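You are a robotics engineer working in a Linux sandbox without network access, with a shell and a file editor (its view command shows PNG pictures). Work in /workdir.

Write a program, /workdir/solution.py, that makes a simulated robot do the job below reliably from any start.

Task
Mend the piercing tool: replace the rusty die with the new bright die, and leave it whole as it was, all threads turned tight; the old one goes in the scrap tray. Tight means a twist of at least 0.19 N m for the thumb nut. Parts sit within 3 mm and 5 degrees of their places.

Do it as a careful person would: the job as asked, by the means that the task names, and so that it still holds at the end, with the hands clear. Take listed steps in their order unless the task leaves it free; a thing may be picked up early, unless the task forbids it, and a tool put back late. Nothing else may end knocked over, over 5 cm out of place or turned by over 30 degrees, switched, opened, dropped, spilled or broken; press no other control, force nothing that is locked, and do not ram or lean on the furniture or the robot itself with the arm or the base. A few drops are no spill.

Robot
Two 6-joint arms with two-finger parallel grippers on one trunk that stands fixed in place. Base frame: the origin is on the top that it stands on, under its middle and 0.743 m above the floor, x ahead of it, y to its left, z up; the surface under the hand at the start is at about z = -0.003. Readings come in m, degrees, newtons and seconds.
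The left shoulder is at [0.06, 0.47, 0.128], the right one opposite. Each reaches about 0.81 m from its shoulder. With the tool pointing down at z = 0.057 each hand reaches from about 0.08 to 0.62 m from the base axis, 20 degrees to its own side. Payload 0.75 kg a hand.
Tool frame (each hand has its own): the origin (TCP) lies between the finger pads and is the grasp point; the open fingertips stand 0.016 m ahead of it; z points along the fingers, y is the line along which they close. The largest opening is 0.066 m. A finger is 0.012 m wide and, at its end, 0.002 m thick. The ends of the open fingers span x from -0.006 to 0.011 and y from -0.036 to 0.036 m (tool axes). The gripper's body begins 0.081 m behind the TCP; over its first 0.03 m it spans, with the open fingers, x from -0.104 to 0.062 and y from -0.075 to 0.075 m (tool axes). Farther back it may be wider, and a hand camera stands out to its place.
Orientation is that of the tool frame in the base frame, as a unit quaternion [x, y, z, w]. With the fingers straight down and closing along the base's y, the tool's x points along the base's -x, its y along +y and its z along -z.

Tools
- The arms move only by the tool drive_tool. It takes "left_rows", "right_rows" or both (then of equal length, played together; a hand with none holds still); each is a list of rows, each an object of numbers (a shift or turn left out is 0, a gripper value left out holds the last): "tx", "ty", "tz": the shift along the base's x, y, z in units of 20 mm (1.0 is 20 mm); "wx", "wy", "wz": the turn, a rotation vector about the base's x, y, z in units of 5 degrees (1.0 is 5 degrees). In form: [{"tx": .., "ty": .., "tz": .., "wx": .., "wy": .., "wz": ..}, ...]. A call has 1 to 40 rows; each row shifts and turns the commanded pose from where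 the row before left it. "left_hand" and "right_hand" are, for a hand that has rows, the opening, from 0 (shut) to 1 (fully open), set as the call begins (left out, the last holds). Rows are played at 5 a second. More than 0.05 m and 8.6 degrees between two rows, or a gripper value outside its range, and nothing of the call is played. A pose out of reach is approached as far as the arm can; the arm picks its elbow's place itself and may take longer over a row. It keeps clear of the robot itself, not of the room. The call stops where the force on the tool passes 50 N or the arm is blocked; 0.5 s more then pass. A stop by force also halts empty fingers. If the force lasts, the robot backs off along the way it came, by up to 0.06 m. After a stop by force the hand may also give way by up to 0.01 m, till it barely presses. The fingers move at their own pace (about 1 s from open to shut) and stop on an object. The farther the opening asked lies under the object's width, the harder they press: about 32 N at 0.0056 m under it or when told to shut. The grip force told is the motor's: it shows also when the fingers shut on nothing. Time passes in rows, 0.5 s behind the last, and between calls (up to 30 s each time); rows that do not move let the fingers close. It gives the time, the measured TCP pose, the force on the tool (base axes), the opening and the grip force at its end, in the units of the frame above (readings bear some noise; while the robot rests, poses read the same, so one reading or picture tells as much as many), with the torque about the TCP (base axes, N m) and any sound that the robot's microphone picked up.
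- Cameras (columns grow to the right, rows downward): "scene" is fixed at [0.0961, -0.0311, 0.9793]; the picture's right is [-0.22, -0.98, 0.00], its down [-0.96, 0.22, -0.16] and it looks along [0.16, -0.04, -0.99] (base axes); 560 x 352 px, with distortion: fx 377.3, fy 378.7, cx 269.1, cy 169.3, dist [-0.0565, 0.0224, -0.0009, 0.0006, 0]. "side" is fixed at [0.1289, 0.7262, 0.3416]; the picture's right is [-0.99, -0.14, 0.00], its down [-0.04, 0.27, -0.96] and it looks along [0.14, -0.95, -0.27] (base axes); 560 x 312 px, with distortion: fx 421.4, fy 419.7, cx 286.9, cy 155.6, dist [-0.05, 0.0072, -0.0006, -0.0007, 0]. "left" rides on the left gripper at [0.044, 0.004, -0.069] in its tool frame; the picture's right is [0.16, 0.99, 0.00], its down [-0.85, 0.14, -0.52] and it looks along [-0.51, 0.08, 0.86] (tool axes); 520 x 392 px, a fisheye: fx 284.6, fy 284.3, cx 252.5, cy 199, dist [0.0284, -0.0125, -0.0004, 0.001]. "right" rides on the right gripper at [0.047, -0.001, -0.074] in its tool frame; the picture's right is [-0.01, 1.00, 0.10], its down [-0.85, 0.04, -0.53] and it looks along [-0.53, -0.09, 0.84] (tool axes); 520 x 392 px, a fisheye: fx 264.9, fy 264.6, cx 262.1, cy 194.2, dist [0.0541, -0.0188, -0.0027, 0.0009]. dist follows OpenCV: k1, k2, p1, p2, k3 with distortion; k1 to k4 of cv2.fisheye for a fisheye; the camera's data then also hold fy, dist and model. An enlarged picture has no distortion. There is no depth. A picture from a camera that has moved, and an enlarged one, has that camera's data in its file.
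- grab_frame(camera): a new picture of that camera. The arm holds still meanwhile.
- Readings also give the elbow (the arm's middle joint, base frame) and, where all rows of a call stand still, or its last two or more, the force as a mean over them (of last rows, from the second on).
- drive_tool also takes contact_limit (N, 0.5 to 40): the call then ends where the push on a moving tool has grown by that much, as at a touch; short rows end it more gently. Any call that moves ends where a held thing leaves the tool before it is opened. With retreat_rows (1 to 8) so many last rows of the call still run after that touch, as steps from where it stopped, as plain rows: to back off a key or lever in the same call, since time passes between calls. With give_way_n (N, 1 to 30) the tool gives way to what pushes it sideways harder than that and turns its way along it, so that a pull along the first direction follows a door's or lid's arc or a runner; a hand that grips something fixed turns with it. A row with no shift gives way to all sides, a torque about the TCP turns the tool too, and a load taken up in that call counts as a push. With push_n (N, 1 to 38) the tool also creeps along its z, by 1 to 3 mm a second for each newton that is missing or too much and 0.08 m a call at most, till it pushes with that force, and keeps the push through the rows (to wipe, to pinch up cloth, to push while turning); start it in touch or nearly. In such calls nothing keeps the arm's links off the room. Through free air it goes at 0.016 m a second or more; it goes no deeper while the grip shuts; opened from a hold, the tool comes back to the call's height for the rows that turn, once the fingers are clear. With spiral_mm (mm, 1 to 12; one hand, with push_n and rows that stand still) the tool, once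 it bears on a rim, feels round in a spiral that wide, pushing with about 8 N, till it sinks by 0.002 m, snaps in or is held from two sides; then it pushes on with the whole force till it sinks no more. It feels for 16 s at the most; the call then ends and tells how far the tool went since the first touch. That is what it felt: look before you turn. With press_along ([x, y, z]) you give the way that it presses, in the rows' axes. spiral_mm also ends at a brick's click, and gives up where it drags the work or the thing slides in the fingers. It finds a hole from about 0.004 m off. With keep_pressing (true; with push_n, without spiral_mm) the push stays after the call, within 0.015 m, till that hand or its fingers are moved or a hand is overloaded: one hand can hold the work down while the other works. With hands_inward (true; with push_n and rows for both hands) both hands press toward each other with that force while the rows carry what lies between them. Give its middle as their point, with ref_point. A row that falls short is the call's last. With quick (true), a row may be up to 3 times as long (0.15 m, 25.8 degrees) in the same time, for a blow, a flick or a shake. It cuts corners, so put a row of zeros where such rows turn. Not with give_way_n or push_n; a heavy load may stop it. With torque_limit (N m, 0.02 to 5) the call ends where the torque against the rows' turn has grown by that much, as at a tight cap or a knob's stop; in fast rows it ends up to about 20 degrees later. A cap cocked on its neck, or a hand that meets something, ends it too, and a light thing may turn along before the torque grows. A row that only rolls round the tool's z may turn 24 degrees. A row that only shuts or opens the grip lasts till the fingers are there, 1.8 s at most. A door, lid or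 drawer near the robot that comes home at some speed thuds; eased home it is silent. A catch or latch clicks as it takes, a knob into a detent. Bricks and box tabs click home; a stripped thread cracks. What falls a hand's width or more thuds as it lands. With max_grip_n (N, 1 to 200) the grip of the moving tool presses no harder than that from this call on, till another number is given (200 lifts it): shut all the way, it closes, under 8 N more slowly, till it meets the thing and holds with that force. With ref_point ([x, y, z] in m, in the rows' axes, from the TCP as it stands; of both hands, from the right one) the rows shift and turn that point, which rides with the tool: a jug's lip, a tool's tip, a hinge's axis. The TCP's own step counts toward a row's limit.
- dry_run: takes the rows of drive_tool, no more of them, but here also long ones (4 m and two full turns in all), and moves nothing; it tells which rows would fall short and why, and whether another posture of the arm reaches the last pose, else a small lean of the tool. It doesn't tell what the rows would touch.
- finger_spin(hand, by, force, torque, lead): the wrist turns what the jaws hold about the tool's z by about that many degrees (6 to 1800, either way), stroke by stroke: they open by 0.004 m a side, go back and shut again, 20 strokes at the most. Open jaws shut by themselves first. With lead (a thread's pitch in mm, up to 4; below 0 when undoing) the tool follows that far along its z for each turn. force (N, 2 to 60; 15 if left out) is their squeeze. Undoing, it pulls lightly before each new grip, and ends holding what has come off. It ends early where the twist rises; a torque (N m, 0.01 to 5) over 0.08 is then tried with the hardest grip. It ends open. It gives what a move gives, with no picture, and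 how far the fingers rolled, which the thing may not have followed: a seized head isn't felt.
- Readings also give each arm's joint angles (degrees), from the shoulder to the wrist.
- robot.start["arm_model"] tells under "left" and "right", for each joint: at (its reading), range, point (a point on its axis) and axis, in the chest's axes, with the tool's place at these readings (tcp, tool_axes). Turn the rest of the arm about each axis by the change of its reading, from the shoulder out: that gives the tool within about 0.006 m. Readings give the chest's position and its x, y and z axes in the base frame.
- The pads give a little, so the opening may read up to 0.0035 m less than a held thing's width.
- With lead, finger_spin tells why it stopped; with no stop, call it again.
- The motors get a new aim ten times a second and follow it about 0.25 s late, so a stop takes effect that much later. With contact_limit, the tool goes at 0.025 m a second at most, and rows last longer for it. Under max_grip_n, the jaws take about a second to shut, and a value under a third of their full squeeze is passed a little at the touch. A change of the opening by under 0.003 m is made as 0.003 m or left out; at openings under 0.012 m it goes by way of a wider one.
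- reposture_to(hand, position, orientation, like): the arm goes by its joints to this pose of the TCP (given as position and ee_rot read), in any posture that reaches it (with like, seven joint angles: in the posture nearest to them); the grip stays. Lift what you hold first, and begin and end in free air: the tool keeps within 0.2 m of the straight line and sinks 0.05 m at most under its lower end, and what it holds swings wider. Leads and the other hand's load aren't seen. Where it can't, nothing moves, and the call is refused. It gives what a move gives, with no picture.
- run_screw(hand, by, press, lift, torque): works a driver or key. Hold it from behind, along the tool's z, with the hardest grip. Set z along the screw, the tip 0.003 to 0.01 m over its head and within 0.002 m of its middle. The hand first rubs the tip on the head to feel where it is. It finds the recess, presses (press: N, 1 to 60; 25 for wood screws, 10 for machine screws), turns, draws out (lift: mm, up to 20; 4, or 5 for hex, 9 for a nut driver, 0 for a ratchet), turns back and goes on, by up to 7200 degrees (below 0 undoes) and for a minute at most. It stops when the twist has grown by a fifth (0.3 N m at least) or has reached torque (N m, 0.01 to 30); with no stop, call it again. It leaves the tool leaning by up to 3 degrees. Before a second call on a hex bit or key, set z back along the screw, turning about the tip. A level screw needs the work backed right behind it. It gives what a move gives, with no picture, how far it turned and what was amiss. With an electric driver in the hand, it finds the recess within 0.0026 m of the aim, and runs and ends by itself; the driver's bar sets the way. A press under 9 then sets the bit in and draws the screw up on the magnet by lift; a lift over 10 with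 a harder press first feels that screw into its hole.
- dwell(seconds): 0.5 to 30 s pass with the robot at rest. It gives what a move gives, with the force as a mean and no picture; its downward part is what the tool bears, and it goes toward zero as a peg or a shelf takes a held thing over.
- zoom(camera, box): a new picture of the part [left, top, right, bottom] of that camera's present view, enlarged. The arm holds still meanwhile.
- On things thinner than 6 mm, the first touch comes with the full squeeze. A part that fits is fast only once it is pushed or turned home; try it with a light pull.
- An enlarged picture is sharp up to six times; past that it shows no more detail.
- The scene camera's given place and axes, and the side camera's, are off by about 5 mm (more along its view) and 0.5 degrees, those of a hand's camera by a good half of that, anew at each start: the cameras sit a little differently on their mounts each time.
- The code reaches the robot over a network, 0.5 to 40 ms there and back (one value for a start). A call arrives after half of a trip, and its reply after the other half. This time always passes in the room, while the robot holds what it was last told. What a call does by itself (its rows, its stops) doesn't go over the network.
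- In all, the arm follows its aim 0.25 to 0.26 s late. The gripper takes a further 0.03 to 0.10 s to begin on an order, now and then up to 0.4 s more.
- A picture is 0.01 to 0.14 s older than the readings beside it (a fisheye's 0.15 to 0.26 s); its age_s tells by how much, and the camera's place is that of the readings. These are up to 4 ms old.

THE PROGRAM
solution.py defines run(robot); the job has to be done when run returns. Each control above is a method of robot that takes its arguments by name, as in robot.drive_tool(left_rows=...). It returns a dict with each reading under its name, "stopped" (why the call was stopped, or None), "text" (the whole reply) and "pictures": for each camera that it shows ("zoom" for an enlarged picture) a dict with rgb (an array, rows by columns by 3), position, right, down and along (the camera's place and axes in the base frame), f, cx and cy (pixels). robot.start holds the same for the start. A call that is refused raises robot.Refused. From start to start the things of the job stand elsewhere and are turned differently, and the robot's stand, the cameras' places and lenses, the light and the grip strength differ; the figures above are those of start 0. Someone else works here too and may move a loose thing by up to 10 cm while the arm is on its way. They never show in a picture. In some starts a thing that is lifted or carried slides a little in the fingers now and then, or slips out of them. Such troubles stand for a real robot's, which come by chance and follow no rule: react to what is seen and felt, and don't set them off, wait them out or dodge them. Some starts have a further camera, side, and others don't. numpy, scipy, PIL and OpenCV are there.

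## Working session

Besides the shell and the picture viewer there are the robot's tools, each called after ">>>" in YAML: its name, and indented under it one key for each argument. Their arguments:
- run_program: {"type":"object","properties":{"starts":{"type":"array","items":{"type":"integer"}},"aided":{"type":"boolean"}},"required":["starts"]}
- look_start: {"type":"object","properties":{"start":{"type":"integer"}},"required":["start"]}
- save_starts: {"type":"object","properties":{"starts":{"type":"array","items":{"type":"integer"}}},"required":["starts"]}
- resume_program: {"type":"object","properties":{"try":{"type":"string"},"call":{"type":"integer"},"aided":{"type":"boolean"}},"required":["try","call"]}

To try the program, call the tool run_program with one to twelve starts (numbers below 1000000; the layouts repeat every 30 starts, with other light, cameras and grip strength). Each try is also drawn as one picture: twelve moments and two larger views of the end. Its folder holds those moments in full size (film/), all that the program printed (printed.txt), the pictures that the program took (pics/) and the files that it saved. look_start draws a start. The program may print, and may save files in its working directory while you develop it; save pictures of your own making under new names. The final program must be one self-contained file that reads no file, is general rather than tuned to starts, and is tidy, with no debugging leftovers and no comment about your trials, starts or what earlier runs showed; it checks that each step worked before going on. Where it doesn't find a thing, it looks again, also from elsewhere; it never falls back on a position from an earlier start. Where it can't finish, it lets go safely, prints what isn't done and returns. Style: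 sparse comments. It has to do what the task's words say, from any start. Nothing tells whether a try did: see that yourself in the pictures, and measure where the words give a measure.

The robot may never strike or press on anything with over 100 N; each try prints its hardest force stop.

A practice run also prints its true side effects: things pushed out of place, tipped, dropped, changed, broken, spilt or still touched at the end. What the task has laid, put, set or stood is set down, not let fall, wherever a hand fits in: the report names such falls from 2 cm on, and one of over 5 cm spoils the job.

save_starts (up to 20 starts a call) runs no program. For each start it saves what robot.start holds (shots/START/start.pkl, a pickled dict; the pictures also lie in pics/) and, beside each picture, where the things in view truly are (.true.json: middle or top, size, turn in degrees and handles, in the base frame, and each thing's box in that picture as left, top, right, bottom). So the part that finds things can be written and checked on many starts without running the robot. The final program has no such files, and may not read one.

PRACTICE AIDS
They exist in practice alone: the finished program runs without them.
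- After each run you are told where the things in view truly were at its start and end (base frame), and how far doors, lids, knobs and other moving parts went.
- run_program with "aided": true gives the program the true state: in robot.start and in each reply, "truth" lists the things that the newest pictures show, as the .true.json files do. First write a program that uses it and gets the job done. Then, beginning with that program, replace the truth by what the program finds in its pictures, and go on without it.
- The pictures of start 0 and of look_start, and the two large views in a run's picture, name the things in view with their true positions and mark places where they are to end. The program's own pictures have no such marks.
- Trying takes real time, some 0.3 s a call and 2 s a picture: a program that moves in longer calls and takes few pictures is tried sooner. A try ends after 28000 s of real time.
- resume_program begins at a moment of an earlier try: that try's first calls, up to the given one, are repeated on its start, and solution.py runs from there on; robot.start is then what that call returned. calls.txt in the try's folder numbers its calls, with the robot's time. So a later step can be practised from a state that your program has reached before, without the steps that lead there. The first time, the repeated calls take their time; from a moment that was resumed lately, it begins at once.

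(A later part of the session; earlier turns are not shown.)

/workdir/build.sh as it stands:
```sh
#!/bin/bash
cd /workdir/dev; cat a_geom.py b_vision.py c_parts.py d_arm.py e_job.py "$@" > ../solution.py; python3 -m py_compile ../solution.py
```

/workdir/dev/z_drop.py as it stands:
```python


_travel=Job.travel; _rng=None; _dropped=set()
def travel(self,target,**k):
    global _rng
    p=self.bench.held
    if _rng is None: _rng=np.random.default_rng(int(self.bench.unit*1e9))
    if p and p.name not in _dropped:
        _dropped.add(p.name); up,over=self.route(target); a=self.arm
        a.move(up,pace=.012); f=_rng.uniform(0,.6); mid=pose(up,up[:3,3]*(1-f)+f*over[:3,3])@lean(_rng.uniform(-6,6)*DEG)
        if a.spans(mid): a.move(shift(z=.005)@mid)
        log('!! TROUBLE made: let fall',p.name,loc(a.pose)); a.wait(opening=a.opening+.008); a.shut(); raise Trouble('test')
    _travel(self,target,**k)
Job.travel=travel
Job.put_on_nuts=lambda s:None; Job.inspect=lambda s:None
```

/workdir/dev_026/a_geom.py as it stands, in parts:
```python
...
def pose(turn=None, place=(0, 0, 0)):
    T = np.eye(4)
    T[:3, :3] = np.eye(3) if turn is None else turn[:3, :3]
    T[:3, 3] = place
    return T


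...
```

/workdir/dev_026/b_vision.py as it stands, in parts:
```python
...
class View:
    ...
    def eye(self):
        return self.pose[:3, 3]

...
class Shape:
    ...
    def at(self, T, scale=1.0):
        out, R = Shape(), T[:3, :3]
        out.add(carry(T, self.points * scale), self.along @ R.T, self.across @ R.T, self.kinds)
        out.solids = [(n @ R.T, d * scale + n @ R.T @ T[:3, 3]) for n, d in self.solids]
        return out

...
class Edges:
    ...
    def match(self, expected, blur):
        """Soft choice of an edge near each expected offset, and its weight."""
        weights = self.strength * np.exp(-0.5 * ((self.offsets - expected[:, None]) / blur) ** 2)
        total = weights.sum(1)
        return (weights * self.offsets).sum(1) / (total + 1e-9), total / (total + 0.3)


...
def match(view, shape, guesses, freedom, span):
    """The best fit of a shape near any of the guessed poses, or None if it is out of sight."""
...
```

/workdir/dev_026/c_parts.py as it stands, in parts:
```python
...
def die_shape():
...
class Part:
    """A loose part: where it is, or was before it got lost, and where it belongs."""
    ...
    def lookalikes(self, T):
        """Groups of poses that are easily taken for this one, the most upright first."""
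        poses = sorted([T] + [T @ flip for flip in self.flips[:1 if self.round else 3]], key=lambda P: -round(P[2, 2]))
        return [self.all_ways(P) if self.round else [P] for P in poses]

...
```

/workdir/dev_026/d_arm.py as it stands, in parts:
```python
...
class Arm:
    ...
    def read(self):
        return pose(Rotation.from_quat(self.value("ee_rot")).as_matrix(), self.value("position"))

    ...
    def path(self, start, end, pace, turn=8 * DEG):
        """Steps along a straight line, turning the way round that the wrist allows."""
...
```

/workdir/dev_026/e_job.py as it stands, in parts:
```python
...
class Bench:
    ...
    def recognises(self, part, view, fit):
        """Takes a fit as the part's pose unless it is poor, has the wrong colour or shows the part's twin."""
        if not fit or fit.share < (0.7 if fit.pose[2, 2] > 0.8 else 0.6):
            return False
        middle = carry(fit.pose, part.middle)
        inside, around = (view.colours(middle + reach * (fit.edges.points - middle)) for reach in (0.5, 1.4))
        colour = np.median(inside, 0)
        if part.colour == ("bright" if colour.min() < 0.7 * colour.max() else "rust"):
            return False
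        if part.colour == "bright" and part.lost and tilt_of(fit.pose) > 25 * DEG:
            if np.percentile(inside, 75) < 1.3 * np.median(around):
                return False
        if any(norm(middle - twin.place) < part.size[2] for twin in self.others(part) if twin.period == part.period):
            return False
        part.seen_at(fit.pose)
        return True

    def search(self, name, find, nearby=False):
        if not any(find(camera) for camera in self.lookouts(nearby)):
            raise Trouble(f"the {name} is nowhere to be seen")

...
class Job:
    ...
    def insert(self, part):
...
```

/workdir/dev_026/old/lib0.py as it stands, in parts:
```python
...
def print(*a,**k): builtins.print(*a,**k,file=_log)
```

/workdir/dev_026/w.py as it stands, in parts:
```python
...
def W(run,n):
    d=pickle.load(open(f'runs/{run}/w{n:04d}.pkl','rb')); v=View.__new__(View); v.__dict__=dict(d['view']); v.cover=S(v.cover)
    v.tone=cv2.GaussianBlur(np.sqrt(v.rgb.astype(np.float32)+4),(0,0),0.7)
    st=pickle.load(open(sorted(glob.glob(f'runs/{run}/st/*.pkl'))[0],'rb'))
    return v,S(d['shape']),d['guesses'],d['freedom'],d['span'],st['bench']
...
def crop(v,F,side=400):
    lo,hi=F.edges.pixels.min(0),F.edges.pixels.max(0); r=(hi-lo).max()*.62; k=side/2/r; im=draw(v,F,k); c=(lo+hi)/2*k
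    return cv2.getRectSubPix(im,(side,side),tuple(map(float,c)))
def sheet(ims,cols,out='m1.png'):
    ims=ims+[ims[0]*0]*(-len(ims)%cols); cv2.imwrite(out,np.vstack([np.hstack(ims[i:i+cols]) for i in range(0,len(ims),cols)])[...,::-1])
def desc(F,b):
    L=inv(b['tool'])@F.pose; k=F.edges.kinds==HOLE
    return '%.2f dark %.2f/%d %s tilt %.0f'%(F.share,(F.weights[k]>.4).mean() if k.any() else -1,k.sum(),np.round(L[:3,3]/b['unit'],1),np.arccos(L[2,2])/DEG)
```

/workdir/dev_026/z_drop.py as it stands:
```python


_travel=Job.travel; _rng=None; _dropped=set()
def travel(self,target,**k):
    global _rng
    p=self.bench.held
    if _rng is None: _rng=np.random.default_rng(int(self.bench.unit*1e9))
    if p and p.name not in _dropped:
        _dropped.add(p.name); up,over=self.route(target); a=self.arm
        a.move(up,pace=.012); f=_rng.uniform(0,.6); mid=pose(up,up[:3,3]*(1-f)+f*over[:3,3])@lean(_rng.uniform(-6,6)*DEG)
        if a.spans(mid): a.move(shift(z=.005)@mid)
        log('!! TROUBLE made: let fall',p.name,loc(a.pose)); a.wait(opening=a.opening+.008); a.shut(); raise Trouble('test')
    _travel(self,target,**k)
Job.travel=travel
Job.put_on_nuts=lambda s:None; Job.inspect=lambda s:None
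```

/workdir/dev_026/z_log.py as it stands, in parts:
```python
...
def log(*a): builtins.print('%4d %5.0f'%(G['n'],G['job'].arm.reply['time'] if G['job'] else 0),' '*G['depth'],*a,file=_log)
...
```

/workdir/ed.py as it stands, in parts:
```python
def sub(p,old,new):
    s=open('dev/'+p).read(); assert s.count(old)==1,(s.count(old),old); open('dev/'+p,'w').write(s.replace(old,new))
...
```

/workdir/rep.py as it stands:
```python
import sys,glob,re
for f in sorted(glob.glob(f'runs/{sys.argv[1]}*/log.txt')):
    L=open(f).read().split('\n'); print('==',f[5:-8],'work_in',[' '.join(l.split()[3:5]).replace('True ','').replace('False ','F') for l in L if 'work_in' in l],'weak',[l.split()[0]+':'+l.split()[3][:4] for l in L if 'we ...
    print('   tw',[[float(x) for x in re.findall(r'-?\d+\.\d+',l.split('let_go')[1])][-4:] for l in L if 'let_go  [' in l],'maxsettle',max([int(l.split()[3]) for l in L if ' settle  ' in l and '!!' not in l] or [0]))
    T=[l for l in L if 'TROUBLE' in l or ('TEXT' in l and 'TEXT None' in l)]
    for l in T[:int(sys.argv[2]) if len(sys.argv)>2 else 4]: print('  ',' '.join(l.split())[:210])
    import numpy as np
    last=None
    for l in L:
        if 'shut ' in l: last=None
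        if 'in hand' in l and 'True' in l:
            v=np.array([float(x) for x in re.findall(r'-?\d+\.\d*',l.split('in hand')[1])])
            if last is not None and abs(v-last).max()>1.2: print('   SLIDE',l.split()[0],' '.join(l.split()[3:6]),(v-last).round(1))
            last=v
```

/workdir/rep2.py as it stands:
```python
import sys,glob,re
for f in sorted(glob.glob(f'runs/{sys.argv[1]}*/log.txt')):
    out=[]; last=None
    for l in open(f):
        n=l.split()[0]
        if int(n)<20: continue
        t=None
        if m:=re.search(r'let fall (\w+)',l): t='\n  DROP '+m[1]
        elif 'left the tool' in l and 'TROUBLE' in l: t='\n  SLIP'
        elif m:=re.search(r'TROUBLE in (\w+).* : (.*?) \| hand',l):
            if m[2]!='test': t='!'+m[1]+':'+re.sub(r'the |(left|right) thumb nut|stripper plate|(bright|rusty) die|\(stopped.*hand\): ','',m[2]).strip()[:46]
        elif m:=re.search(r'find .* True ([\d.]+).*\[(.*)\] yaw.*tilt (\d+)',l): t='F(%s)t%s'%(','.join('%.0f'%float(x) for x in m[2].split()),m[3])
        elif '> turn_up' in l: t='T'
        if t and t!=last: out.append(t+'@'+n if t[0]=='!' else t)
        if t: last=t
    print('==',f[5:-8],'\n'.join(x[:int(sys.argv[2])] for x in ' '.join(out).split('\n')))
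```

View /workdir/runs/026_start162/film.png

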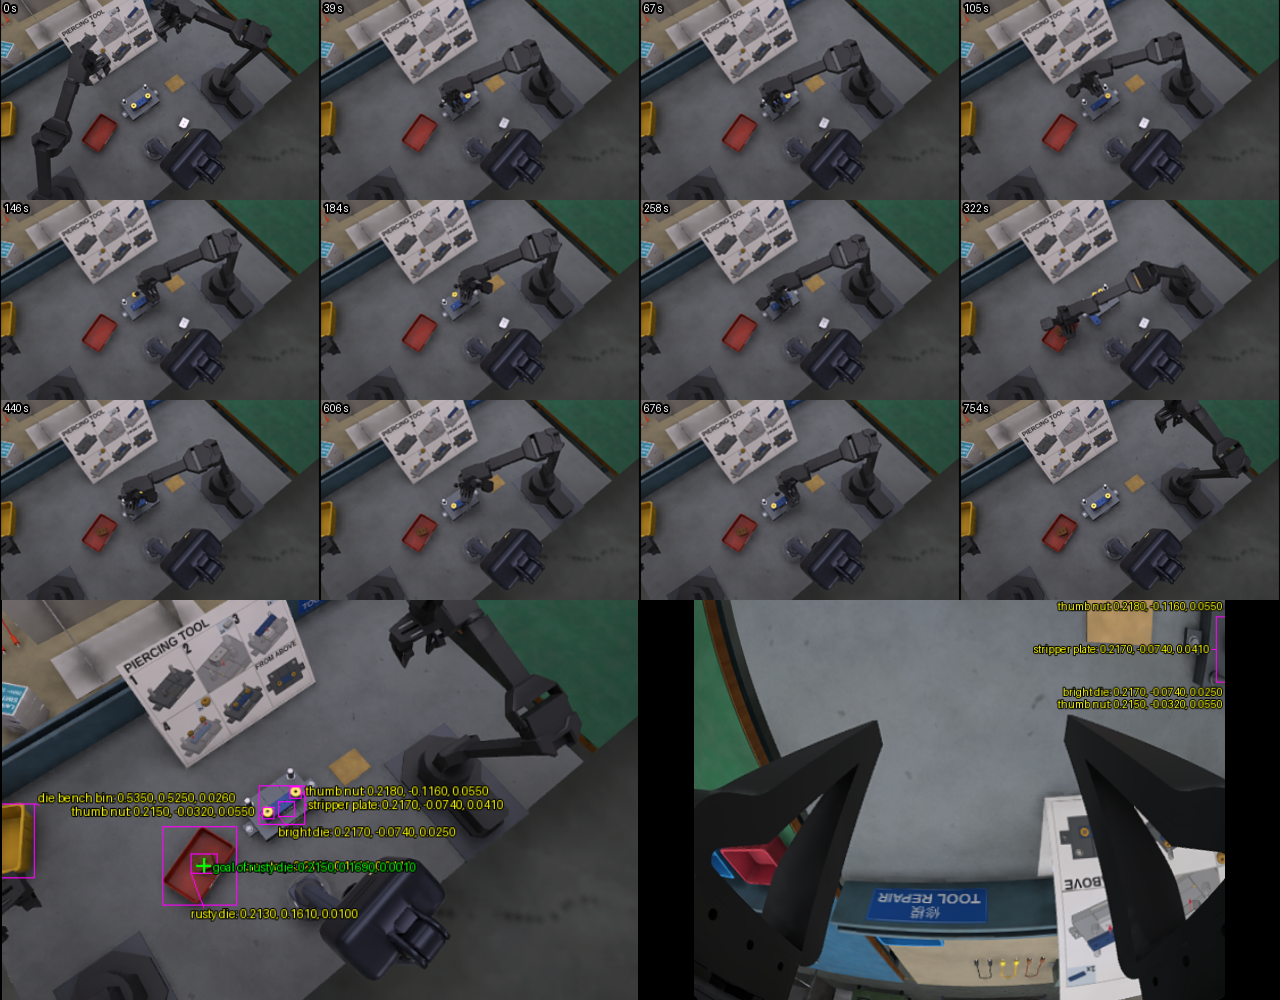

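```bash
cd /workdir && python3 rep.py 023 0 | grep == | cut -c1-70; python3 - <<'EOF'
import glob,re,numpy as np,collections
for run in ('023','026'):
    D=collections.defaultdict(list)
    for f in glob.glob(f'runs/{run}*/log.txt'):
        for l in open(f):
            m=re.search(r' (sight|find) .*?(nut|plate|rusty die|bright die) True ([\d.]+)',l)
            if m: D[m[1],m[2],'in hand' in l].append(float(m[3]))
            m=re.search(r' (locate|calibrate|find_tool) +(?:True )?([\d.]+)/',l)
            if m: D[m[1],'',0].append(float(m[2]))
    print(run)
    for k,v in sorted(D.items()): print('  ',k,len(v),np.sort(v)[:5],np.median(v))
EOF
sed -n '/> insert stripper/,/> take/p' runs/026_start151/log.txt | cut -c1-170
```

```text
== 023_start120 work_in ['6', '13'] weak ['7:0.83'] F []
== 023_start123 work_in ['6', '14'] weak ['7:0.82'] F []
== 023_start124 work_in ['6', 'F22', '28'] weak ['7:1.00', '668:0.64']
== 023_start129 work_in ['6', '12'] weak ['7:0.79'] F []
== 023_start130 work_in ['7', '13'] weak ['7:0.88'] F []
== 023_start133 work_in ['5', '27'] weak ['7:0.92', '319:0.84'] F []
== 023_start135 work_in ['7', '14'] weak ['7:0.73', '13:0.71', '180:0.
== 023_start137 work_in ['6', '12'] weak ['7:0.84', '297:0.88', '365:0
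== 023_start138 work_in ['6', 'F22', '12'] weak ['7:0.80', '142:0.76',
== 023_start139 work_in ['5', '12'] weak ['7:0.87'] F []
== 023_start140 work_in ['5', '28'] weak ['7:0.82'] F [28.6]
== 023_start141 work_in ['5', '18'] weak ['7:0.89', '204:0.73'] F []
023
   ('calibrate', '', 0) 12 [0.86 0.87 0.94 0.94 0.94] 0.97
   ('find', 'bright die', False) 15 [0.82 0.85 0.87 0.88 0.88] 0.91
   ('find', 'nut', False) 5 [0.71 0.78 0.79 0.89 0.89] 0.79
   ('find', 'plate', False) 3 [0.98 1.   1.  ] 1.0
   ('find_tool', '', 0) 12 [0.99 0.99 0.99 0.99 0.99] 0.99
   ('locate', '', 0) 302 [0.75 0.75 0.76 0.79 0.8 ] 0.92
   ('sight', 'bright die', False) 47 [0.79 0.81 0.81 0.83 0.84] 0.93
   ('sight', 'bright die', True) 29 [0.81 0.88 0.89 0.9  0.91] 0.94
   ('sight', 'nut', False) 401 [0.68 0.76 0.77 0.81 0.82] 0.9
   ('sight', 'nut', True) 103 [0.86 0.87 0.87 0.88 0.88] 0.92
   ('sight', 'plate', False) 78 [0.95 0.96 0.97 0.97 0.97] 1.0
   ('sight', 'plate', True) 54 [0.89 0.9  0.95 0.95 0.95] 0.99
   ('sight', 'rusty die', False) 24 [0.8  0.81 0.83 0.83 0.84] 0.86
   ('sight', 'rusty die', True) 12 [0.87 0.87 0.89 0.89 0.9 ] 0.91
026
   ('calibrate', '', 0) 12 [0.9  0.93 0.96 0.97 0.97] 0.985
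   ('find', 'bright die', False) 13 [0.75 0.78 0.78 0.84 0.85] 0.87
   ('find', 'plate', False) 1 [1.] 1.0
   ('find_tool', '', 0) 12 [0.98 0.98 0.98 0.98 0.98] 0.99
   ('locate', '', 0) 296 [0.78 0.79 0.8  0.8  0.81] 0.92
   ('sight', 'bright die', False) 43 [0.73 0.75 0.76 0.78 0.8 ] 0.92
   ('sight', 'bright die', True) 25 [0.82 0.84 0.84 0.86 0.89] 0.92
   ('sight', 'nut', False) 371 [0.81 0.82 0.82 0.83 0.83] 0.9
   ('sight', 'nut', True) 96 [0.86 0.86 0.86 0.86 0.87] 0.92
   ('sight', 'plate', False) 74 [0.82 0.84 0.9  0.9  0.93] 1.0
   ('sight', 'plate', True) 59 [0.83 0.84 0.92 0.95 0.95] 0.99
   ('sight', 'rusty die', False) 24 [0.79 0.8  0.81 0.82 0.83] 0.855
   ('sight', 'rusty die', True) 12 [0.85 0.88 0.89 0.89 0.9 ] 0.905
 327   341  > insert stripper plate
 329   342   sight stripper plate True 1.00/189 h1.00 g3 0.1s [-66.1 -23.3  32.4] yaw -90.1 tilt 1.4 in hand [-0.22 -0.18 17.16] [-0.37 -0.01]
 334   349   settle  3 [-0.08 -0.64 -0.29 -0.11  0.14  0.33]
 336   350   locate  0.84/149 h1.00 g1 0.1s [ 0.51  7.05 -5.68 -0.09 -2.33  0.72]
 341   354   settle  5 [ 0.38 -0.36 -0.13 -0.1   0.05 -0.05]
 343   355   sight stripper plate True 0.98/188 h0.89 g3 0.1s [ 0.4  0.4 57.6] yaw -0.0 tilt 0.2 in hand [-0.18 -0.19 17.23] [-0.37 -0.09]
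 344   355   locate  0.81/134 h1.00 g1 0.1s [ 0.36  7.32 -5.6  -0.08 -2.36  0.93]
 348   358   settle  4 [ 0.07  0.17 -0.13 -0.    0.02  0.02]
 355   363   lower  7 [ 0.57  0.17 11.79  0.31 -0.31 -0.06] [-0.3 -1.7  7.9]
 369   387   work_in  False 21 [ 0.07  0.27 11.79  0.32 -0.15 -0.3 ] [4.  2.4 1.2]
 371   389   lift  12.1 of 12.9 [ 1.1 -0.7 -5.8]
 373   390   sight stripper plate True 0.98/188 h0.92 g3 0.1s [-0.8  0.2 58.1] yaw -0.0 tilt 0.3 in hand [-0.14 -0.16 17.2 ] [-0.51 -0.14]
 373   390   settle  0 [ 0.25  0.78  0.3   0.17 -0.25 -0.04]
 374   390   sight stripper plate True 0.98/189 h0.92 g3 0.1s [-0.8  0.3 58.1] yaw -0.0 tilt 0.3 in hand [-0.15 -0.2  17.21] [-0.51 -0.1 ]
 375   390     weak 0.78/132 h1.00 g1 0.1s
 375   390   locate  0.78/132 h1.00 g1 0.1s [ 0.31  7.34 -5.75 -0.06 -2.32  0.89]
 378   393   settle  3 [ 0.12  0.11  0.14 -0.14 -0.24  0.14]
 390   402   lower  12 [-0.08  0.41 -0.15  0.12 -0.01  0.07] [-0.4 -0.7  9.7]
 390   402   work_in  True 12 [-0.08  0.41 -0.15  0.12 -0.01  0.07] [-0.4 -0.7  9.7]
 392   405   let_go  
 394   406   locate  0.85/240 h1.00 g1 0.1s [ 0.58  7.27 -5.7   0.03 -2.21  0.89]
 395   406   sight stripper plate True 1.00/201 h1.00 g3 0.1s [-0.4 -0.4 35.6] yaw 0.2 tilt 0.2
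 395   406  > take left thumb nut
```

```bash
cd /workdir && cat > dev/t22.py <<'EOF'
exec(open('dev/w.py').read())
ims=[]
for run,n in [('026_start152',294),('026_start166',273),('026_start157',266),('026_start152',249),('026_start156',7),('026_start166',7)]:
    v,sh,g,fr,span,b=W(run,n); sh=die_shape().at(np.eye(4),b['unit'])
    P=Part('d',sh,'bright',2*np.pi,0,np.eye(4),0)
    F=match(v,sh,[x for T in g[:1] for grp in P.lookalikes(T) for x in grp]+g,fr,span); print(desc(F,b)); ims.append(crop(v,F,500))
sheet(ims,3)
EOF
python3 dev/t22.py
```

```text
0.73 dark 1.00/48 [-21.1 -71.5   0.1] tilt 1
0.75 dark 1.00/48 [136.  -79.   -0.3] tilt 0
0.78 dark 1.00/48 [  82.1 -134.3   -3.5] tilt 7
0.79 dark 1.00/48 [-0.4 -0.  17.2] tilt 0
0.75 dark 1.00/48 [308.6 -67.   -1.3] tilt 1
0.70 dark 1.00/48 [135.1 -76.6  -8.8] tilt 6
```

View /workdir/m1.png

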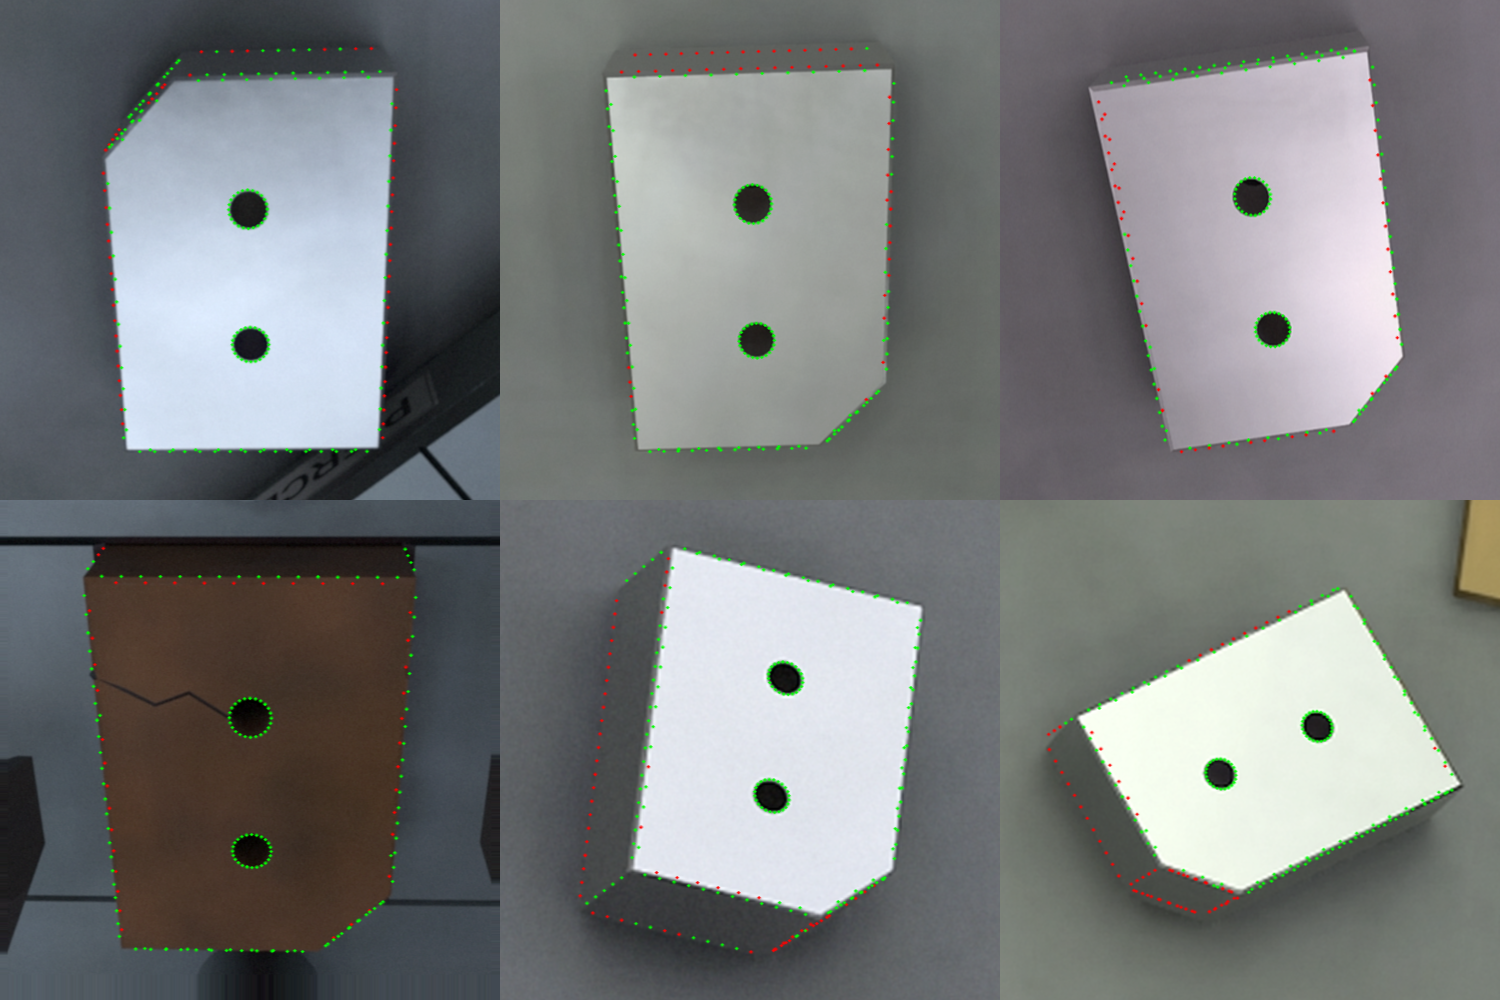

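```bash
cd /workdir && sed -n '/> take bright/,/> take strip/p' runs/026_start157/log.txt | cut -c1-170; grep "find bright" runs/026*/log.txt | cut -c1-150
```

```text
 261   285  > take bright die
 262   285   choose bright die [  79.7 -131.6   16.1] yaw -8.7 tilt 179.1 open 47
 266   292     weak 0.78/195 h1.00 g3 0.1s
 266   292     weak 0.78/195 h1.00 g236 1.3s
 266   292   sight bright die True 0.78/195 h1.00 g236 1.3s [  82.1 -134.4   -3.5] yaw 171.0 tilt 7.0
 268   298   settle  2 [-0.55  0.13 -0.69  0.1  -0.03 -0.09]
 270   299     weak 0.80/206 h1.00 g3 0.1s
 270   299   sight bright die True 0.80/206 h1.00 g236 0.9s [  79.8 -132.4    1.1] yaw 170.9 tilt 0.7
 272   302   settle  2 [ 0.05 -0.27 -0.72  0.15 -0.09 -0.27]
 274   304   shut  2 0.0344 32.9
 276   306   lift  8.8 of 10.0 [ 0.  -0.3 -5. ]
 276   306  > insert bright die
 278   306   sight bright die True 0.90/176 h1.00 g3 0.1s [  80.6 -134.     8.8] yaw 170.9 tilt 0.8 in hand [ 0.62 -0.31 24.65] [-0.06 -0.07]
 281   316   settle  1 [ 1.04 -0.05  1.73 -0.29 -0.23  0.36]
 283   317   locate  0.87/172 h1.00 g1 0.1s [13.7  12.4   4.47  0.46 -2.19  1.7 ]
 284   318   settle  1 [ 0.12  0.41  0.07 -0.02 -0.03  0.2 ]
 286   318   sight bright die True 0.91/172 h1.00 g3 0.1s [-0.5  0.1 27.1] yaw 0.2 tilt 0.1 in hand [ 0.61 -0.31 24.67] [-0.01 -0.03]
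 287   318   locate  0.83/149 h1.00 g1 0.1s [13.54 12.39  4.23  0.57 -2.13  1.64]
 293   323   settle  6 [-0.25  0.29  0.11  0.05  0.07  0.29]
 298   327   lower  5 [ 0.25  0.09  0.64  0.06  0.07 -0.04] [-0.6 -0.6  8. ]
 298   327   work_in  True 5 [ 0.25  0.09  0.64  0.06  0.07 -0.04] [-0.6 -0.6  8. ]
 300   329   let_go  
 302   330   locate  0.92/221 h1.00 g1 0.1s [13.72 12.17  4.8   0.44 -2.25  1.67]
 303   330   sight bright die True 0.99/187 h1.00 g3 0.1s [-0.1  0.2 17.6] yaw 0.0 tilt 0.2
 303   330  > take stripper plate
runs/026_start151/log.txt:   7     4   find bright die True 0.97/233 h1.00 g1 0.1s [   5.2 -139.9   -1.6] yaw -176.8 tilt 1.3
runs/026_start152/log.txt:   7     7   find bright die True 0.87/252 h1.00 g1 0.0s [-18.6 -70.9 -10. ] yaw 50.1 tilt 2.5
runs/026_start155/log.txt:   7     5   find bright die True 0.84/235 h1.00 g1 0.1s [173.5 -91.7  -1.6] yaw -169.9 tilt 3.0
runs/026_start156/log.txt:   7     4   find bright die True 0.75/248 h1.00 g1 0.0s [308.6 -67.   -1.3] yaw 71.6 tilt 0.8
runs/026_start157/log.txt:   7     6   find bright die True 1.00/205 h1.00 g1 0.0s [  79.3 -131.7   -8. ] yaw 171.3 tilt 0.9
runs/026_start158/log.txt:   7     6   find bright die True 0.93/219 h1.00 g1 0.0s [ -55.3 -149.4   -5.5] yaw 127.2 tilt 1.5
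runs/026_start161/log.txt:   7     6   find bright die True 0.90/219 h1.00 g1 0.0s [197.9 -36.2  -0.7] yaw 145.8 tilt 1.7
runs/026_start162/log.txt:   7     6   find bright die True 0.90/227 h1.00 g1 0.0s [ 101.9 -196.5   -5.8] yaw 24.7 tilt 1.1
runs/026_start164/log.txt:   7     4   find bright die True 0.86/243 h1.00 g1 0.0s [187.6 -35.5  -2.4] yaw -48.6 tilt 1.4
runs/026_start166/log.txt:   7     4   find bright die True 0.78/243 h1.00 g1 0.0s [135.4 -80.   -4.5] yaw 38.4 tilt 1.4
runs/026_start172/log.txt:   7     7   find bright die True 0.78/244 h1.00 g1 0.0s [-59.2 147.5  -4.5] yaw 23.2 tilt 3.6
runs/026_start173/log.txt:   7     4   find bright die True 0.97/244 h1.00 g1 0.1s [ 149.5 -126.4   -0.9] yaw 99.3 tilt 1.6
runs/026_start173/log.txt: 302   328   find bright die True 0.85/206 h1.00 g1 0.0s [ 157.8 -122.8   -4.4] yaw 99.7 tilt 2.4
```

```bash
cd /workdir && python3 - <<'EOF'
import sys; sys.path.insert(0,'/workdir')
from ed import *
sub('e_job.py',"(0.7 if fit.pose[2, 2] > 0.8 else 0.6)","(0.65 if fit.pose[2, 2] > 0.8 else 0.6)")
EOF
./build.sh z_log.py z_drop.py
```

```text
(no output)
```

>>> run_program:
  starts: [90,93,96,101,102,103,104,107,108,109,110]
  aided: true

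```text
start 90: the program ran to its end; ended at 941 s after 781 calls; force stops 0; side effects: none; picture: runs/027_start90/film.png
truly, at the start (base frame, m): bright die middle [0.409, -0.205, 0.006], turned 168.0 degrees; stripper plate middle [0.293, -0.108, 0.039], turned -94.0 degrees; thumb nut middle [0.296, -0.068, 0.052], turned -94.0 degrees; thumb nut middle [0.29, -0.147, 0.054], turned 5.0 degrees; rusty die middle [0.293, -0.108, 0.024], turned -94.0 degrees; scrap tray top [0.233, 0.076, 0.001], turned -131.0 degrees; scrap tray middle [0.233, 0.076, 0.012], turned -131.0 degrees; tool leaflet middle [0.607, -0.159, 0.138], turned -101.0 degrees
truly, at the end (base frame, m): bright die middle [0.294, -0.107, 0.024], turned -94.0 degrees; stripper plate middle [0.294, -0.107, 0.039], turned -94.0 degrees; thumb nut middle [0.345, -0.112, 0.028], turned -18.0 degrees; thumb nut middle [0.339, -0.143, 0.028], turned 75.0 degrees; rusty die middle [0.213, 0.079, 0.018], turned 74.0 degrees; scrap tray top [0.222, 0.087, 0.001], turned -135.0 degrees
Done: the bright die is fitted, both nuts are tight and the rusty die is in the scrap tray.

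start 93: the program ran to its end; ended at 641 s after 598 calls; force stops 0; side effects: none; picture: runs/027_start93/film.png
truly, at the start (base frame, m): bright die middle [0.203, -0.408, 0.005], turned 135.0 degrees; stripper plate middle [0.205, -0.084, 0.04], turned -87.0 degrees; thumb nut middle [0.203, -0.042, 0.054], turned -87.0 degrees; thumb nut middle [0.208, -0.126, 0.054], turned -87.0 degrees; rusty die middle [0.205, -0.084, 0.024], turned -87.0 degrees; scrap tray top [0.196, 0.193, -0.001], turned -83.0 degrees; die bench bin middle [0.523, 0.517, 0.027], turned -24.0 degrees; tool leaflet middle [0.46, -0.182, 0.119], turned -90.0 degrees; scrap tray middle [0.196, 0.193, 0.011], turned -83.0 degrees; boxed wall switch middle [0.77, 0.306, 0.091], turned 44.0 degrees; boxed wall switch middle [0.769, 0.307, 0.053], turned 41.0 degrees
truly, at the end (base frame, m): bright die middle [0.206, -0.083, 0.024], turned -87.0 degrees; stripper plate middle [0.206, -0.083, 0.04], turned -86.0 degrees; thumb nut middle [0.26, -0.079, 0.028], turned -27.0 degrees; thumb nut middle [0.258, -0.115, 0.028], turned -60.0 degrees; rusty die middle [0.2, 0.204, 0.009], turned -102.0 degrees; scrap tray top [0.195, 0.195, -0.001], turned -83.0 degrees; scrap tray middle [0.195, 0.195, 0.011], turned -83.0 degrees; die bench bin middle [0.523, 0.517, 0.027], turned -24.0 degrees; tool leaflet middle [0.466, -0.184, 0.119], turned -90.0 degrees
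Done: the bright die is fitted, both nuts are tight and the rusty die is in the scrap tray.

start 96: the program ran to its end; ended at 740 s after 468 calls; force stops 0; side effects: none; picture: runs/027_start96/film.png
truly, at the start (base frame, m): bright die middle [0.254, -0.463, 0.001], turned -16.0 degrees; stripper plate middle [0.306, -0.149, 0.034], turned -87.0 degrees; thumb nut middle [0.304, -0.109, 0.05], turned 131.0 degrees; thumb nut middle [0.308, -0.189, 0.05], turned 160.0 degrees; rusty die middle [0.306, -0.149, 0.019], turned -87.0 degrees; scrap tray top [0.286, 0.109, -0.004], turned -117.0 degrees; die bench bin middle [0.601, 0.475, 0.02], turned -89.0 degrees; tool leaflet middle [0.55, -0.177, 0.125], turned -75.0 degrees
truly, at the end (base frame, m): bright die middle [0.254, -0.463, 0.001], turned -16.0 degrees; stripper plate middle [0.306, -0.149, 0.034], turned -87.0 degrees; thumb nut middle [0.354, -0.112, 0.023], turned -29.0 degrees; thumb nut middle [0.364, 0.111, 0.004], turned -76.0 degrees; rusty die middle [0.306, -0.149, 0.019], turned -87.0 degrees; scrap tray top [0.286, 0.109, -0.004], turned -117.0 degrees; die bench bin middle [0.601, 0.475, 0.02], turned -89.0 degrees; scrap tray middle [0.286, 0.109, 0.007], turned -117.0 degrees
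Stopped: the right thumb nut is nowhere to be seen. Not done: taking off the thumb nuts; lifting off the stripper plate; putting the rusty die in the scrap tray; fitting the bright die; putting back the stripper plate; tightening the thumb nuts; the last check.

start 101: the program ran to its end; ended at 596 s after 591 calls; force stops 0; side effects: none; picture: runs/027_start101/film.png
truly, at the start (base frame, m): bright die middle [0.196, -0.283, 0.009], turned 62.0 degrees; stripper plate middle [0.211, -0.077, 0.039], turned -84.0 degrees; thumb nut middle [0.206, -0.036, 0.054], turned -113.0 degrees; thumb nut middle [0.215, -0.118, 0.054], turned -59.0 degrees; rusty die middle [0.211, -0.077, 0.023], turned -84.0 degrees; scrap tray top [0.109, 0.144, 0.0], turned -86.0 degrees; die bench bin middle [0.463, 0.556, 0.026], turned -109.0 degrees; tool leaflet middle [0.474, -0.097, 0.13], turned -96.0 degrees
truly, at the end (base frame, m): bright die middle [0.196, -0.283, 0.009], turned 62.0 degrees; stripper plate middle [0.069, -0.024, 0.001], turned -141.0 degrees; thumb nut middle [0.265, -0.071, 0.028], turned 102.0 degrees; thumb nut middle [0.264, -0.106, 0.028], turned -113.0 degrees; rusty die middle [0.211, -0.077, 0.023], turned -83.0 degrees; scrap tray top [0.109, 0.144, 0.0], turned -86.0 degrees; die bench bin middle [0.463, 0.556, 0.026], turned -109.0 degrees; scrap tray middle [0.109, 0.144, 0.011], turned -86.0 degrees
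Stopped: the stripper plate is not where it was. Not done: lifting off the stripper plate; putting the rusty die in the scrap tray; fitting the bright die; putting back the stripper plate; tightening the thumb nuts; the last check.

start 102: the program ran to its end; ended at 588 s after 327 calls; force stops 0; side effects: none; picture: runs/027_start102/film.png
truly, at the start (base frame, m): bright die middle [0.014, -0.187, 0.007], turned -64.0 degrees; stripper plate middle [0.217, -0.074, 0.041], turned -88.0 degrees; thumb nut middle [0.215, -0.032, 0.057], turned -173.0 degrees; thumb nut middle [0.218, -0.116, 0.055], turned -88.0 degrees; rusty die middle [0.217, -0.074, 0.025], turned -88.0 degrees; scrap tray top [0.215, 0.169, 0.001], turned -67.0 degrees; tool leaflet middle [0.57, -0.145, 0.134], turned -87.0 degrees; scrap tray middle [0.215, 0.169, 0.011], turned -67.0 degrees
truly, at the end (base frame, m): 
Stopped: the left thumb nut is not where it was. Not done: taking off the thumb nuts; lifting off the stripper plate; putting the rusty die in the scrap tray; fitting the bright die; putting back the stripper plate; tightening the thumb nuts; the last check.

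start 103: the program ran to its end; ended at 569 s after 438 calls; force stops 3, the hardest at 63 N; side effects: none; picture: runs/027_start103/film.png
truly, at the start (base frame, m): bright die middle [0.162, -0.337, 0.003], turned 172.0 degrees; stripper plate middle [0.168, -0.184, 0.035], turned -96.0 degrees; thumb nut middle [0.172, -0.143, 0.051], turned 112.0 degrees; thumb nut middle [0.163, -0.226, 0.05], turned 154.0 degrees; rusty die middle [0.168, -0.184, 0.02], turned -96.0 degrees; scrap tray top [0.143, 0.017, -0.005], turned -88.0 degrees; die bench bin middle [0.625, 0.372, 0.024], turned -95.0 degrees; tool leaflet middle [0.457, -0.121, 0.133], turned -78.0 degrees
truly, at the end (base frame, m): bright die middle [0.162, -0.337, 0.003], turned 172.0 degrees; stripper plate middle [0.167, -0.184, 0.035], turned -96.0 degrees; thumb nut middle [0.223, -0.189, 0.024], turned 97.0 degrees; thumb nut middle [0.245, -0.231, 0.005], turned -122.0 degrees; rusty die middle [0.168, -0.184, 0.02], turned -96.0 degrees; scrap tray top [0.143, 0.017, -0.005], turned -88.0 degrees
Stopped: a move ended early (stopped in row 3 (right hand): the force on the tool passed its limit at 55 N (the readings are from after the stop); the commanded pose is now the measured one). Not done: taking off the thumb nuts; lifting off the stripper plate; putting the rusty die in the scrap tray; fitting the bright die; putting back the stripper plate; tightening the thumb nuts; the last check.

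start 104: the program ran to its end; ended at 1227 s after 755 calls; force stops 0; side effects: none; picture: runs/027_start104/film.png
truly, at the start (base frame, m): bright die middle [0.289, -0.366, 0.005], turned -132.0 degrees; stripper plate middle [0.303, -0.169, 0.035], turned -84.0 degrees; thumb nut middle [0.299, -0.127, 0.05], turned 12.0 degrees; thumb nut middle [0.308, -0.21, 0.05], turned 32.0 degrees; rusty die middle [0.303, -0.169, 0.02], turned -84.0 degrees; scrap tray top [0.181, 0.078, -0.005], turned -107.0 degrees; die bench bin middle [0.569, 0.458, 0.024], turned -90.0 degrees
truly, at the end (base frame, m): bright die middle [0.273, -0.329, 0.004], turned 67.0 degrees; stripper plate middle [0.273, -0.1, 0.022], turned -173.0 degrees; thumb nut middle [0.358, -0.162, 0.024], turned 53.0 degrees; thumb nut middle [0.357, -0.196, 0.024], turned 62.0 degrees; rusty die middle [0.171, 0.05, 0.005], turned -103.0 degrees; scrap tray top [0.181, 0.078, -0.005], turned -107.0 degrees; die bench bin middle [0.569, 0.458, 0.024], turned -90.0 degrees
Stopped: the bright die is nowhere to be seen. Not done: fitting the bright die; putting back the stripper plate; tightening the thumb nuts; the last check.

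start 107: the program ran to its end; ended at 661 s after 591 calls; force stops 0; side effects: none; picture: runs/027_start107/film.png
truly, at the start (base frame, m): bright die middle [0.389, -0.23, 0.003], turned -43.0 degrees; stripper plate middle [0.211, -0.143, 0.037], turned -89.0 degrees; thumb nut middle [0.211, -0.102, 0.051], turned 29.0 degrees; thumb nut middle [0.212, -0.185, 0.051], turned -89.0 degrees; rusty die middle [0.211, -0.143, 0.021], turned -89.0 degrees; scrap tray top [0.151, 0.112, -0.002], turned -107.0 degrees; scrap tray middle [0.151, 0.112, 0.009], turned -107.0 degrees; tool leaflet middle [0.568, -0.13, 0.117], turned -92.0 degrees
truly, at the end (base frame, m): 
Done: the bright die is fitted, both nuts are tight and the rusty die is in the scrap tray.

start 108: the program ran to its end; ended at 990 s after 798 calls; force stops 0; side effects: none; picture: runs/027_start108/film.png
truly, at the start (base frame, m): bright die middle [0.44, -0.303, 0.004], turned -160.0 degrees; stripper plate middle [0.303, -0.151, 0.037], turned -85.0 degrees; thumb nut middle [0.299, -0.111, 0.052], turned -42.0 degrees; thumb nut middle [0.306, -0.191, 0.052], turned -18.0 degrees; rusty die middle [0.303, -0.151, 0.022], turned -85.0 degrees; scrap tray top [0.208, 0.095, -0.001], turned -98.0 degrees; die bench bin middle [0.611, 0.444, 0.023], turned -120.0 degrees; tool leaflet middle [0.603, -0.132, 0.136], turned -86.0 degrees
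truly, at the end (base frame, m): bright die middle [0.303, -0.151, 0.022], turned -85.0 degrees; stripper plate middle [0.303, -0.151, 0.037], turned -85.0 degrees; thumb nut middle [0.357, -0.144, 0.027], turned 155.0 degrees; thumb nut middle [0.49, -0.154, 0.008], turned -154.0 degrees; rusty die middle [0.207, 0.088, 0.016], turned 74.0 degrees; scrap tray top [0.209, 0.096, -0.001], turned -98.0 degrees; die bench bin middle [0.611, 0.444, 0.023], turned -120.0 degrees
Done: the bright die is fitted, both nuts are tight and the rusty die is in the scrap tray.

start 109: the program ran to its end; ended at 874 s after 731 calls; force stops 0; side effects: none; picture: runs/027_start109/film.png
truly, at the start (base frame, m): bright die middle [0.017, -0.173, 0.004], turned 115.0 degrees; stripper plate middle [0.177, -0.063, 0.038], turned -86.0 degrees; thumb nut middle [0.174, -0.021, 0.053], turned -111.0 degrees; thumb nut middle [0.18, -0.104, 0.052], turned -86.0 degrees; rusty die middle [0.177, -0.063, 0.023], turned -86.0 degrees; scrap tray top [0.16, 0.174, -0.001], turned -87.0 degrees; tool leaflet middle [0.464, -0.12, 0.138], turned -74.0 degrees; scrap tray middle [0.16, 0.174, 0.011], turned -87.0 degrees
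truly, at the end (base frame, m): bright die middle [0.177, -0.062, 0.023], turned -86.0 degrees; stripper plate middle [0.177, -0.062, 0.038], turned -86.0 degrees; thumb nut middle [0.224, -0.025, 0.027], turned -167.0 degrees; thumb nut middle [0.23, -0.057, 0.027], turned -141.0 degrees; rusty die middle [0.159, 0.185, 0.009], turned 82.0 degrees; scrap tray top [0.16, 0.175, -0.001], turned -87.0 degrees; die bench bin middle [0.465, 0.525, 0.023], turned -124.0 degrees; scrap tray middle [0.16, 0.175, 0.011], turned -87.0 degrees
Done: the bright die is fitted, both nuts are tight and the rusty die is in the scrap tray.

start 110: the program ran to its end; ended at 961 s after 744 calls; force stops 0; side effects: none; picture: runs/027_start110/film.png
truly, at the start (base frame, m): bright die middle [0.305, -0.139, 0.003], turned 174.0 degrees; stripper plate middle [0.159, -0.122, 0.036], turned -94.0 degrees; thumb nut middle [0.162, -0.081, 0.05], turned 23.0 degrees; thumb nut middle [0.156, -0.163, 0.05], turned -94.0 degrees; rusty die middle [0.159, -0.122, 0.021], turned -94.0 degrees; scrap tray top [0.202, 0.147, -0.002], turned -103.0 degrees; scrap tray middle [0.202, 0.147, 0.009], turned -103.0 degrees; tool leaflet middle [0.469, -0.241, 0.119], turned -87.0 degrees
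truly, at the end (base frame, m): bright die middle [0.159, -0.122, 0.021], turned -94.0 degrees; stripper plate middle [0.159, -0.121, 0.036], turned -94.0 degrees; thumb nut middle [0.213, -0.126, 0.025], turned -22.0 degrees; thumb nut middle [0.206, -0.159, 0.025], turned 8.0 degrees; rusty die middle [0.204, 0.142, 0.007], turned 167.0 degrees; scrap tray top [0.204, 0.151, -0.002], turned -105.0 degrees; scrap tray middle [0.204, 0.151, 0.009], turned -105.0 degrees; tool leaflet middle [0.524, -0.239, 0.119], turned -94.0 degrees; die bench bin middle [0.585, 0.471, 0.023], turned -100.0 degrees
Done: the bright die is fitted, both nuts are tight and the rusty die is in the scrap tray.
```

```bash
cd /workdir; python3 rep2.py 027 520
```

```text
== 027_start101 
  DROP left F(-10,23,36)t90 !take:fingers missed@103 F(-13,19,42)t109 T F(85,-113,1)t1 
  DROP right F(46,38,23)t0 
  DROP stripper F(-66,-132,-0)t0 !choose:hand cannot get at@356 F(-66,-132,-0)t0 !choose:hand cannot get at@384 !take:is nowhere to be seen@424 F(-65,-131,-4)t0 !choose:hand cannot get at@455 F(-65,-131,-4)t0 !choose:hand cannot get at@485 F(20,204,22)t89 !take:is not where it was@518 F(53,218,18)t112 !take:is not where it was@536 F(163,170,15)t94 !settle:a move ended early force on tool changed by as@571 !take:fingers do not get round@571 F(46,230,17)t113 !take:is not where it was@588
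== 027_start102 
  DROP left F(-31,158,17)t179 !take:is not where it was@123 F(-29,163,16)t179 !take:is not where it was@140 F(99,326,9)t88 !take:is not where it was@157 F(-25,168,14)t177 !take:is not where it was@173 !take:is nowhere to be seen@218 F(-29,158,16)t179 !take:is not where it was@239 F(-29,163,16)t179 !take:is not where it was@256 !take:is nowhere to be seen@302 F(-29,158,16)t179 !take:is not where it was@323
== 027_start103 
  DROP left F(-36,29,39)t179 T F(90,-113,15)t179 T F(82,-122,12)t91 T F(88,-117,-1)t0 
  DROP right F(30,67,13)t89 !take:is not where it was@387 F(-127,336,-14)t8 !take:a move ended early (None)@399 !take:a move ended early force on tool passed its li@415 !take:a move ended early (None)@420 !take:a move ended early force on tool passed its li@425 !take:a move ended early (None)@430 !take:a move ended early force on tool passed its li@435
== 027_start104 
  DROP left F(53,106,13)t89 T F(89,-112,-0)t3 
  DROP right F(25,52,23)t0 
  DROP stripper F(-0,-80,-6)t9 
  DROP rusty F(62,-141,4)t0 
  DROP bright F(149,-47,21)t172 !take:does not keep its place@493 F(149,-46,21)t170 !take:does not keep its place@529 F(66,90,29)t115 !take:is not where it was@557 F(-205,221,0)t7 !choose:hand cannot get at@570 F(-267,195,1)t5 !choose:hand cannot get at@612 F(-264,193,2)t4 !choose:hand cannot get at@621 F(-128,177,17)t89 !take:is not where it was@674 F(62,269,6)t13 !take:is not where it was@687 !take:is nowhere to be seen@752
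== 027_start107 
  DROP left F(-12,47,24)t0 
  DROP right F(38,51,39)t179 T F(78,-127,-2)t3 
  DROP stripper F(-15,-130,-1)t1 
  DROP rusty F(-152,-87,19)t179 
  DROP bright F(66,151,-3)t1
== 027_start108 
  DROP left F(-25,8,48)t0 
  DROP right F(200,84,20)t179 T F(83,-118,13)t90 T F(93,-115,0)t0 
  DROP stripper F(-75,-118,-1)t0 
  DROP rusty F(8,33,42)t89 !take:does not keep its place@434 F(10,34,41)t89 
  DROP bright F(133,53,20)t177 T F(76,-117,27)t95 T F(91,-115,-0)t1
== 027_start109 
  DROP left F(-20,49,39)t179 T F(163,-69,12)t91 T F(172,-68,-1)t4 
  DROP right F(-116,245,1)t3 !take:is not where it was@316 F(11,143,5)t46 T F(171,-70,-1)t4 
  DROP stripper F(16,-130,-1)t1 
  DROP rusty F(-111,-34,18)t179 
  DROP bright F(100,-150,25)t89 T F(86,-107,-2)t1
== 027_start110 
  DROP left F(32,333,-5)t21 !take:is not where it was@100 F(-21,213,13)t178 T F(162,-74,12)t90 T F(171,-69,-2)t5 
  DROP right F(40,23,28)t46 T F(171,-71,-1)t0 
  DROP stripper F(-18,-93,-2)t0 
  DROP rusty F(-187,-37,18)t179 
  DROP bright F(16,154,18)t179 !take:is not where it was@561 F(100,118,0)t1 !take:is not where it was@574 F(101,118,18)t176 T F(175,-65,20)t175 T 
  SLIP F(148,-44,1)t5
== 027_start90 
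  DROP left F(-40,-0,54)t0 
  DROP right F(39,25,36)t90 T F(90,-125,6)t47 T F(91,-115,-1)t4 
  DROP stripper F(-31,-90,9)t15 
  DROP rusty F(-134,66,16)t89 
  DROP bright F(88,130,19)t174 T F(91,-126,18)t89 T F(85,-113,-1)t2 !insert:needs another grip@656
== 027_start93 
  DROP left F(37,138,2)t0 !settle:hand does not get to its place@136 
  DROP right F(36,82,0)t0 
  DROP stripper F(-22,-90,-3)t10 
  DROP rusty F(-150,1,0)t0 
  DROP bright F(203,-28,3)t1
== 027_start96 
  DROP left F(-71,97,6)t46 T F(90,-117,-1)t0 
  DROP right F(-255,77,10)t88 !take:is not where it was@267 F(-252,78,12)t89 !take:a move ended early (None)@278 F(-144,176,13)t87 !take:is not where it was@310 F(-159,167,15)t93 !take:is not where it was@344 F(-49,232,15)t84 !take:is not where it was@362 !take:is nowhere to be seen@401 F(-255,77,11)t88 !take:is not where it was@416 F(-252,78,12)t89 !take:a move ended early (None)@427 !take:is nowhere to be seen@465
```

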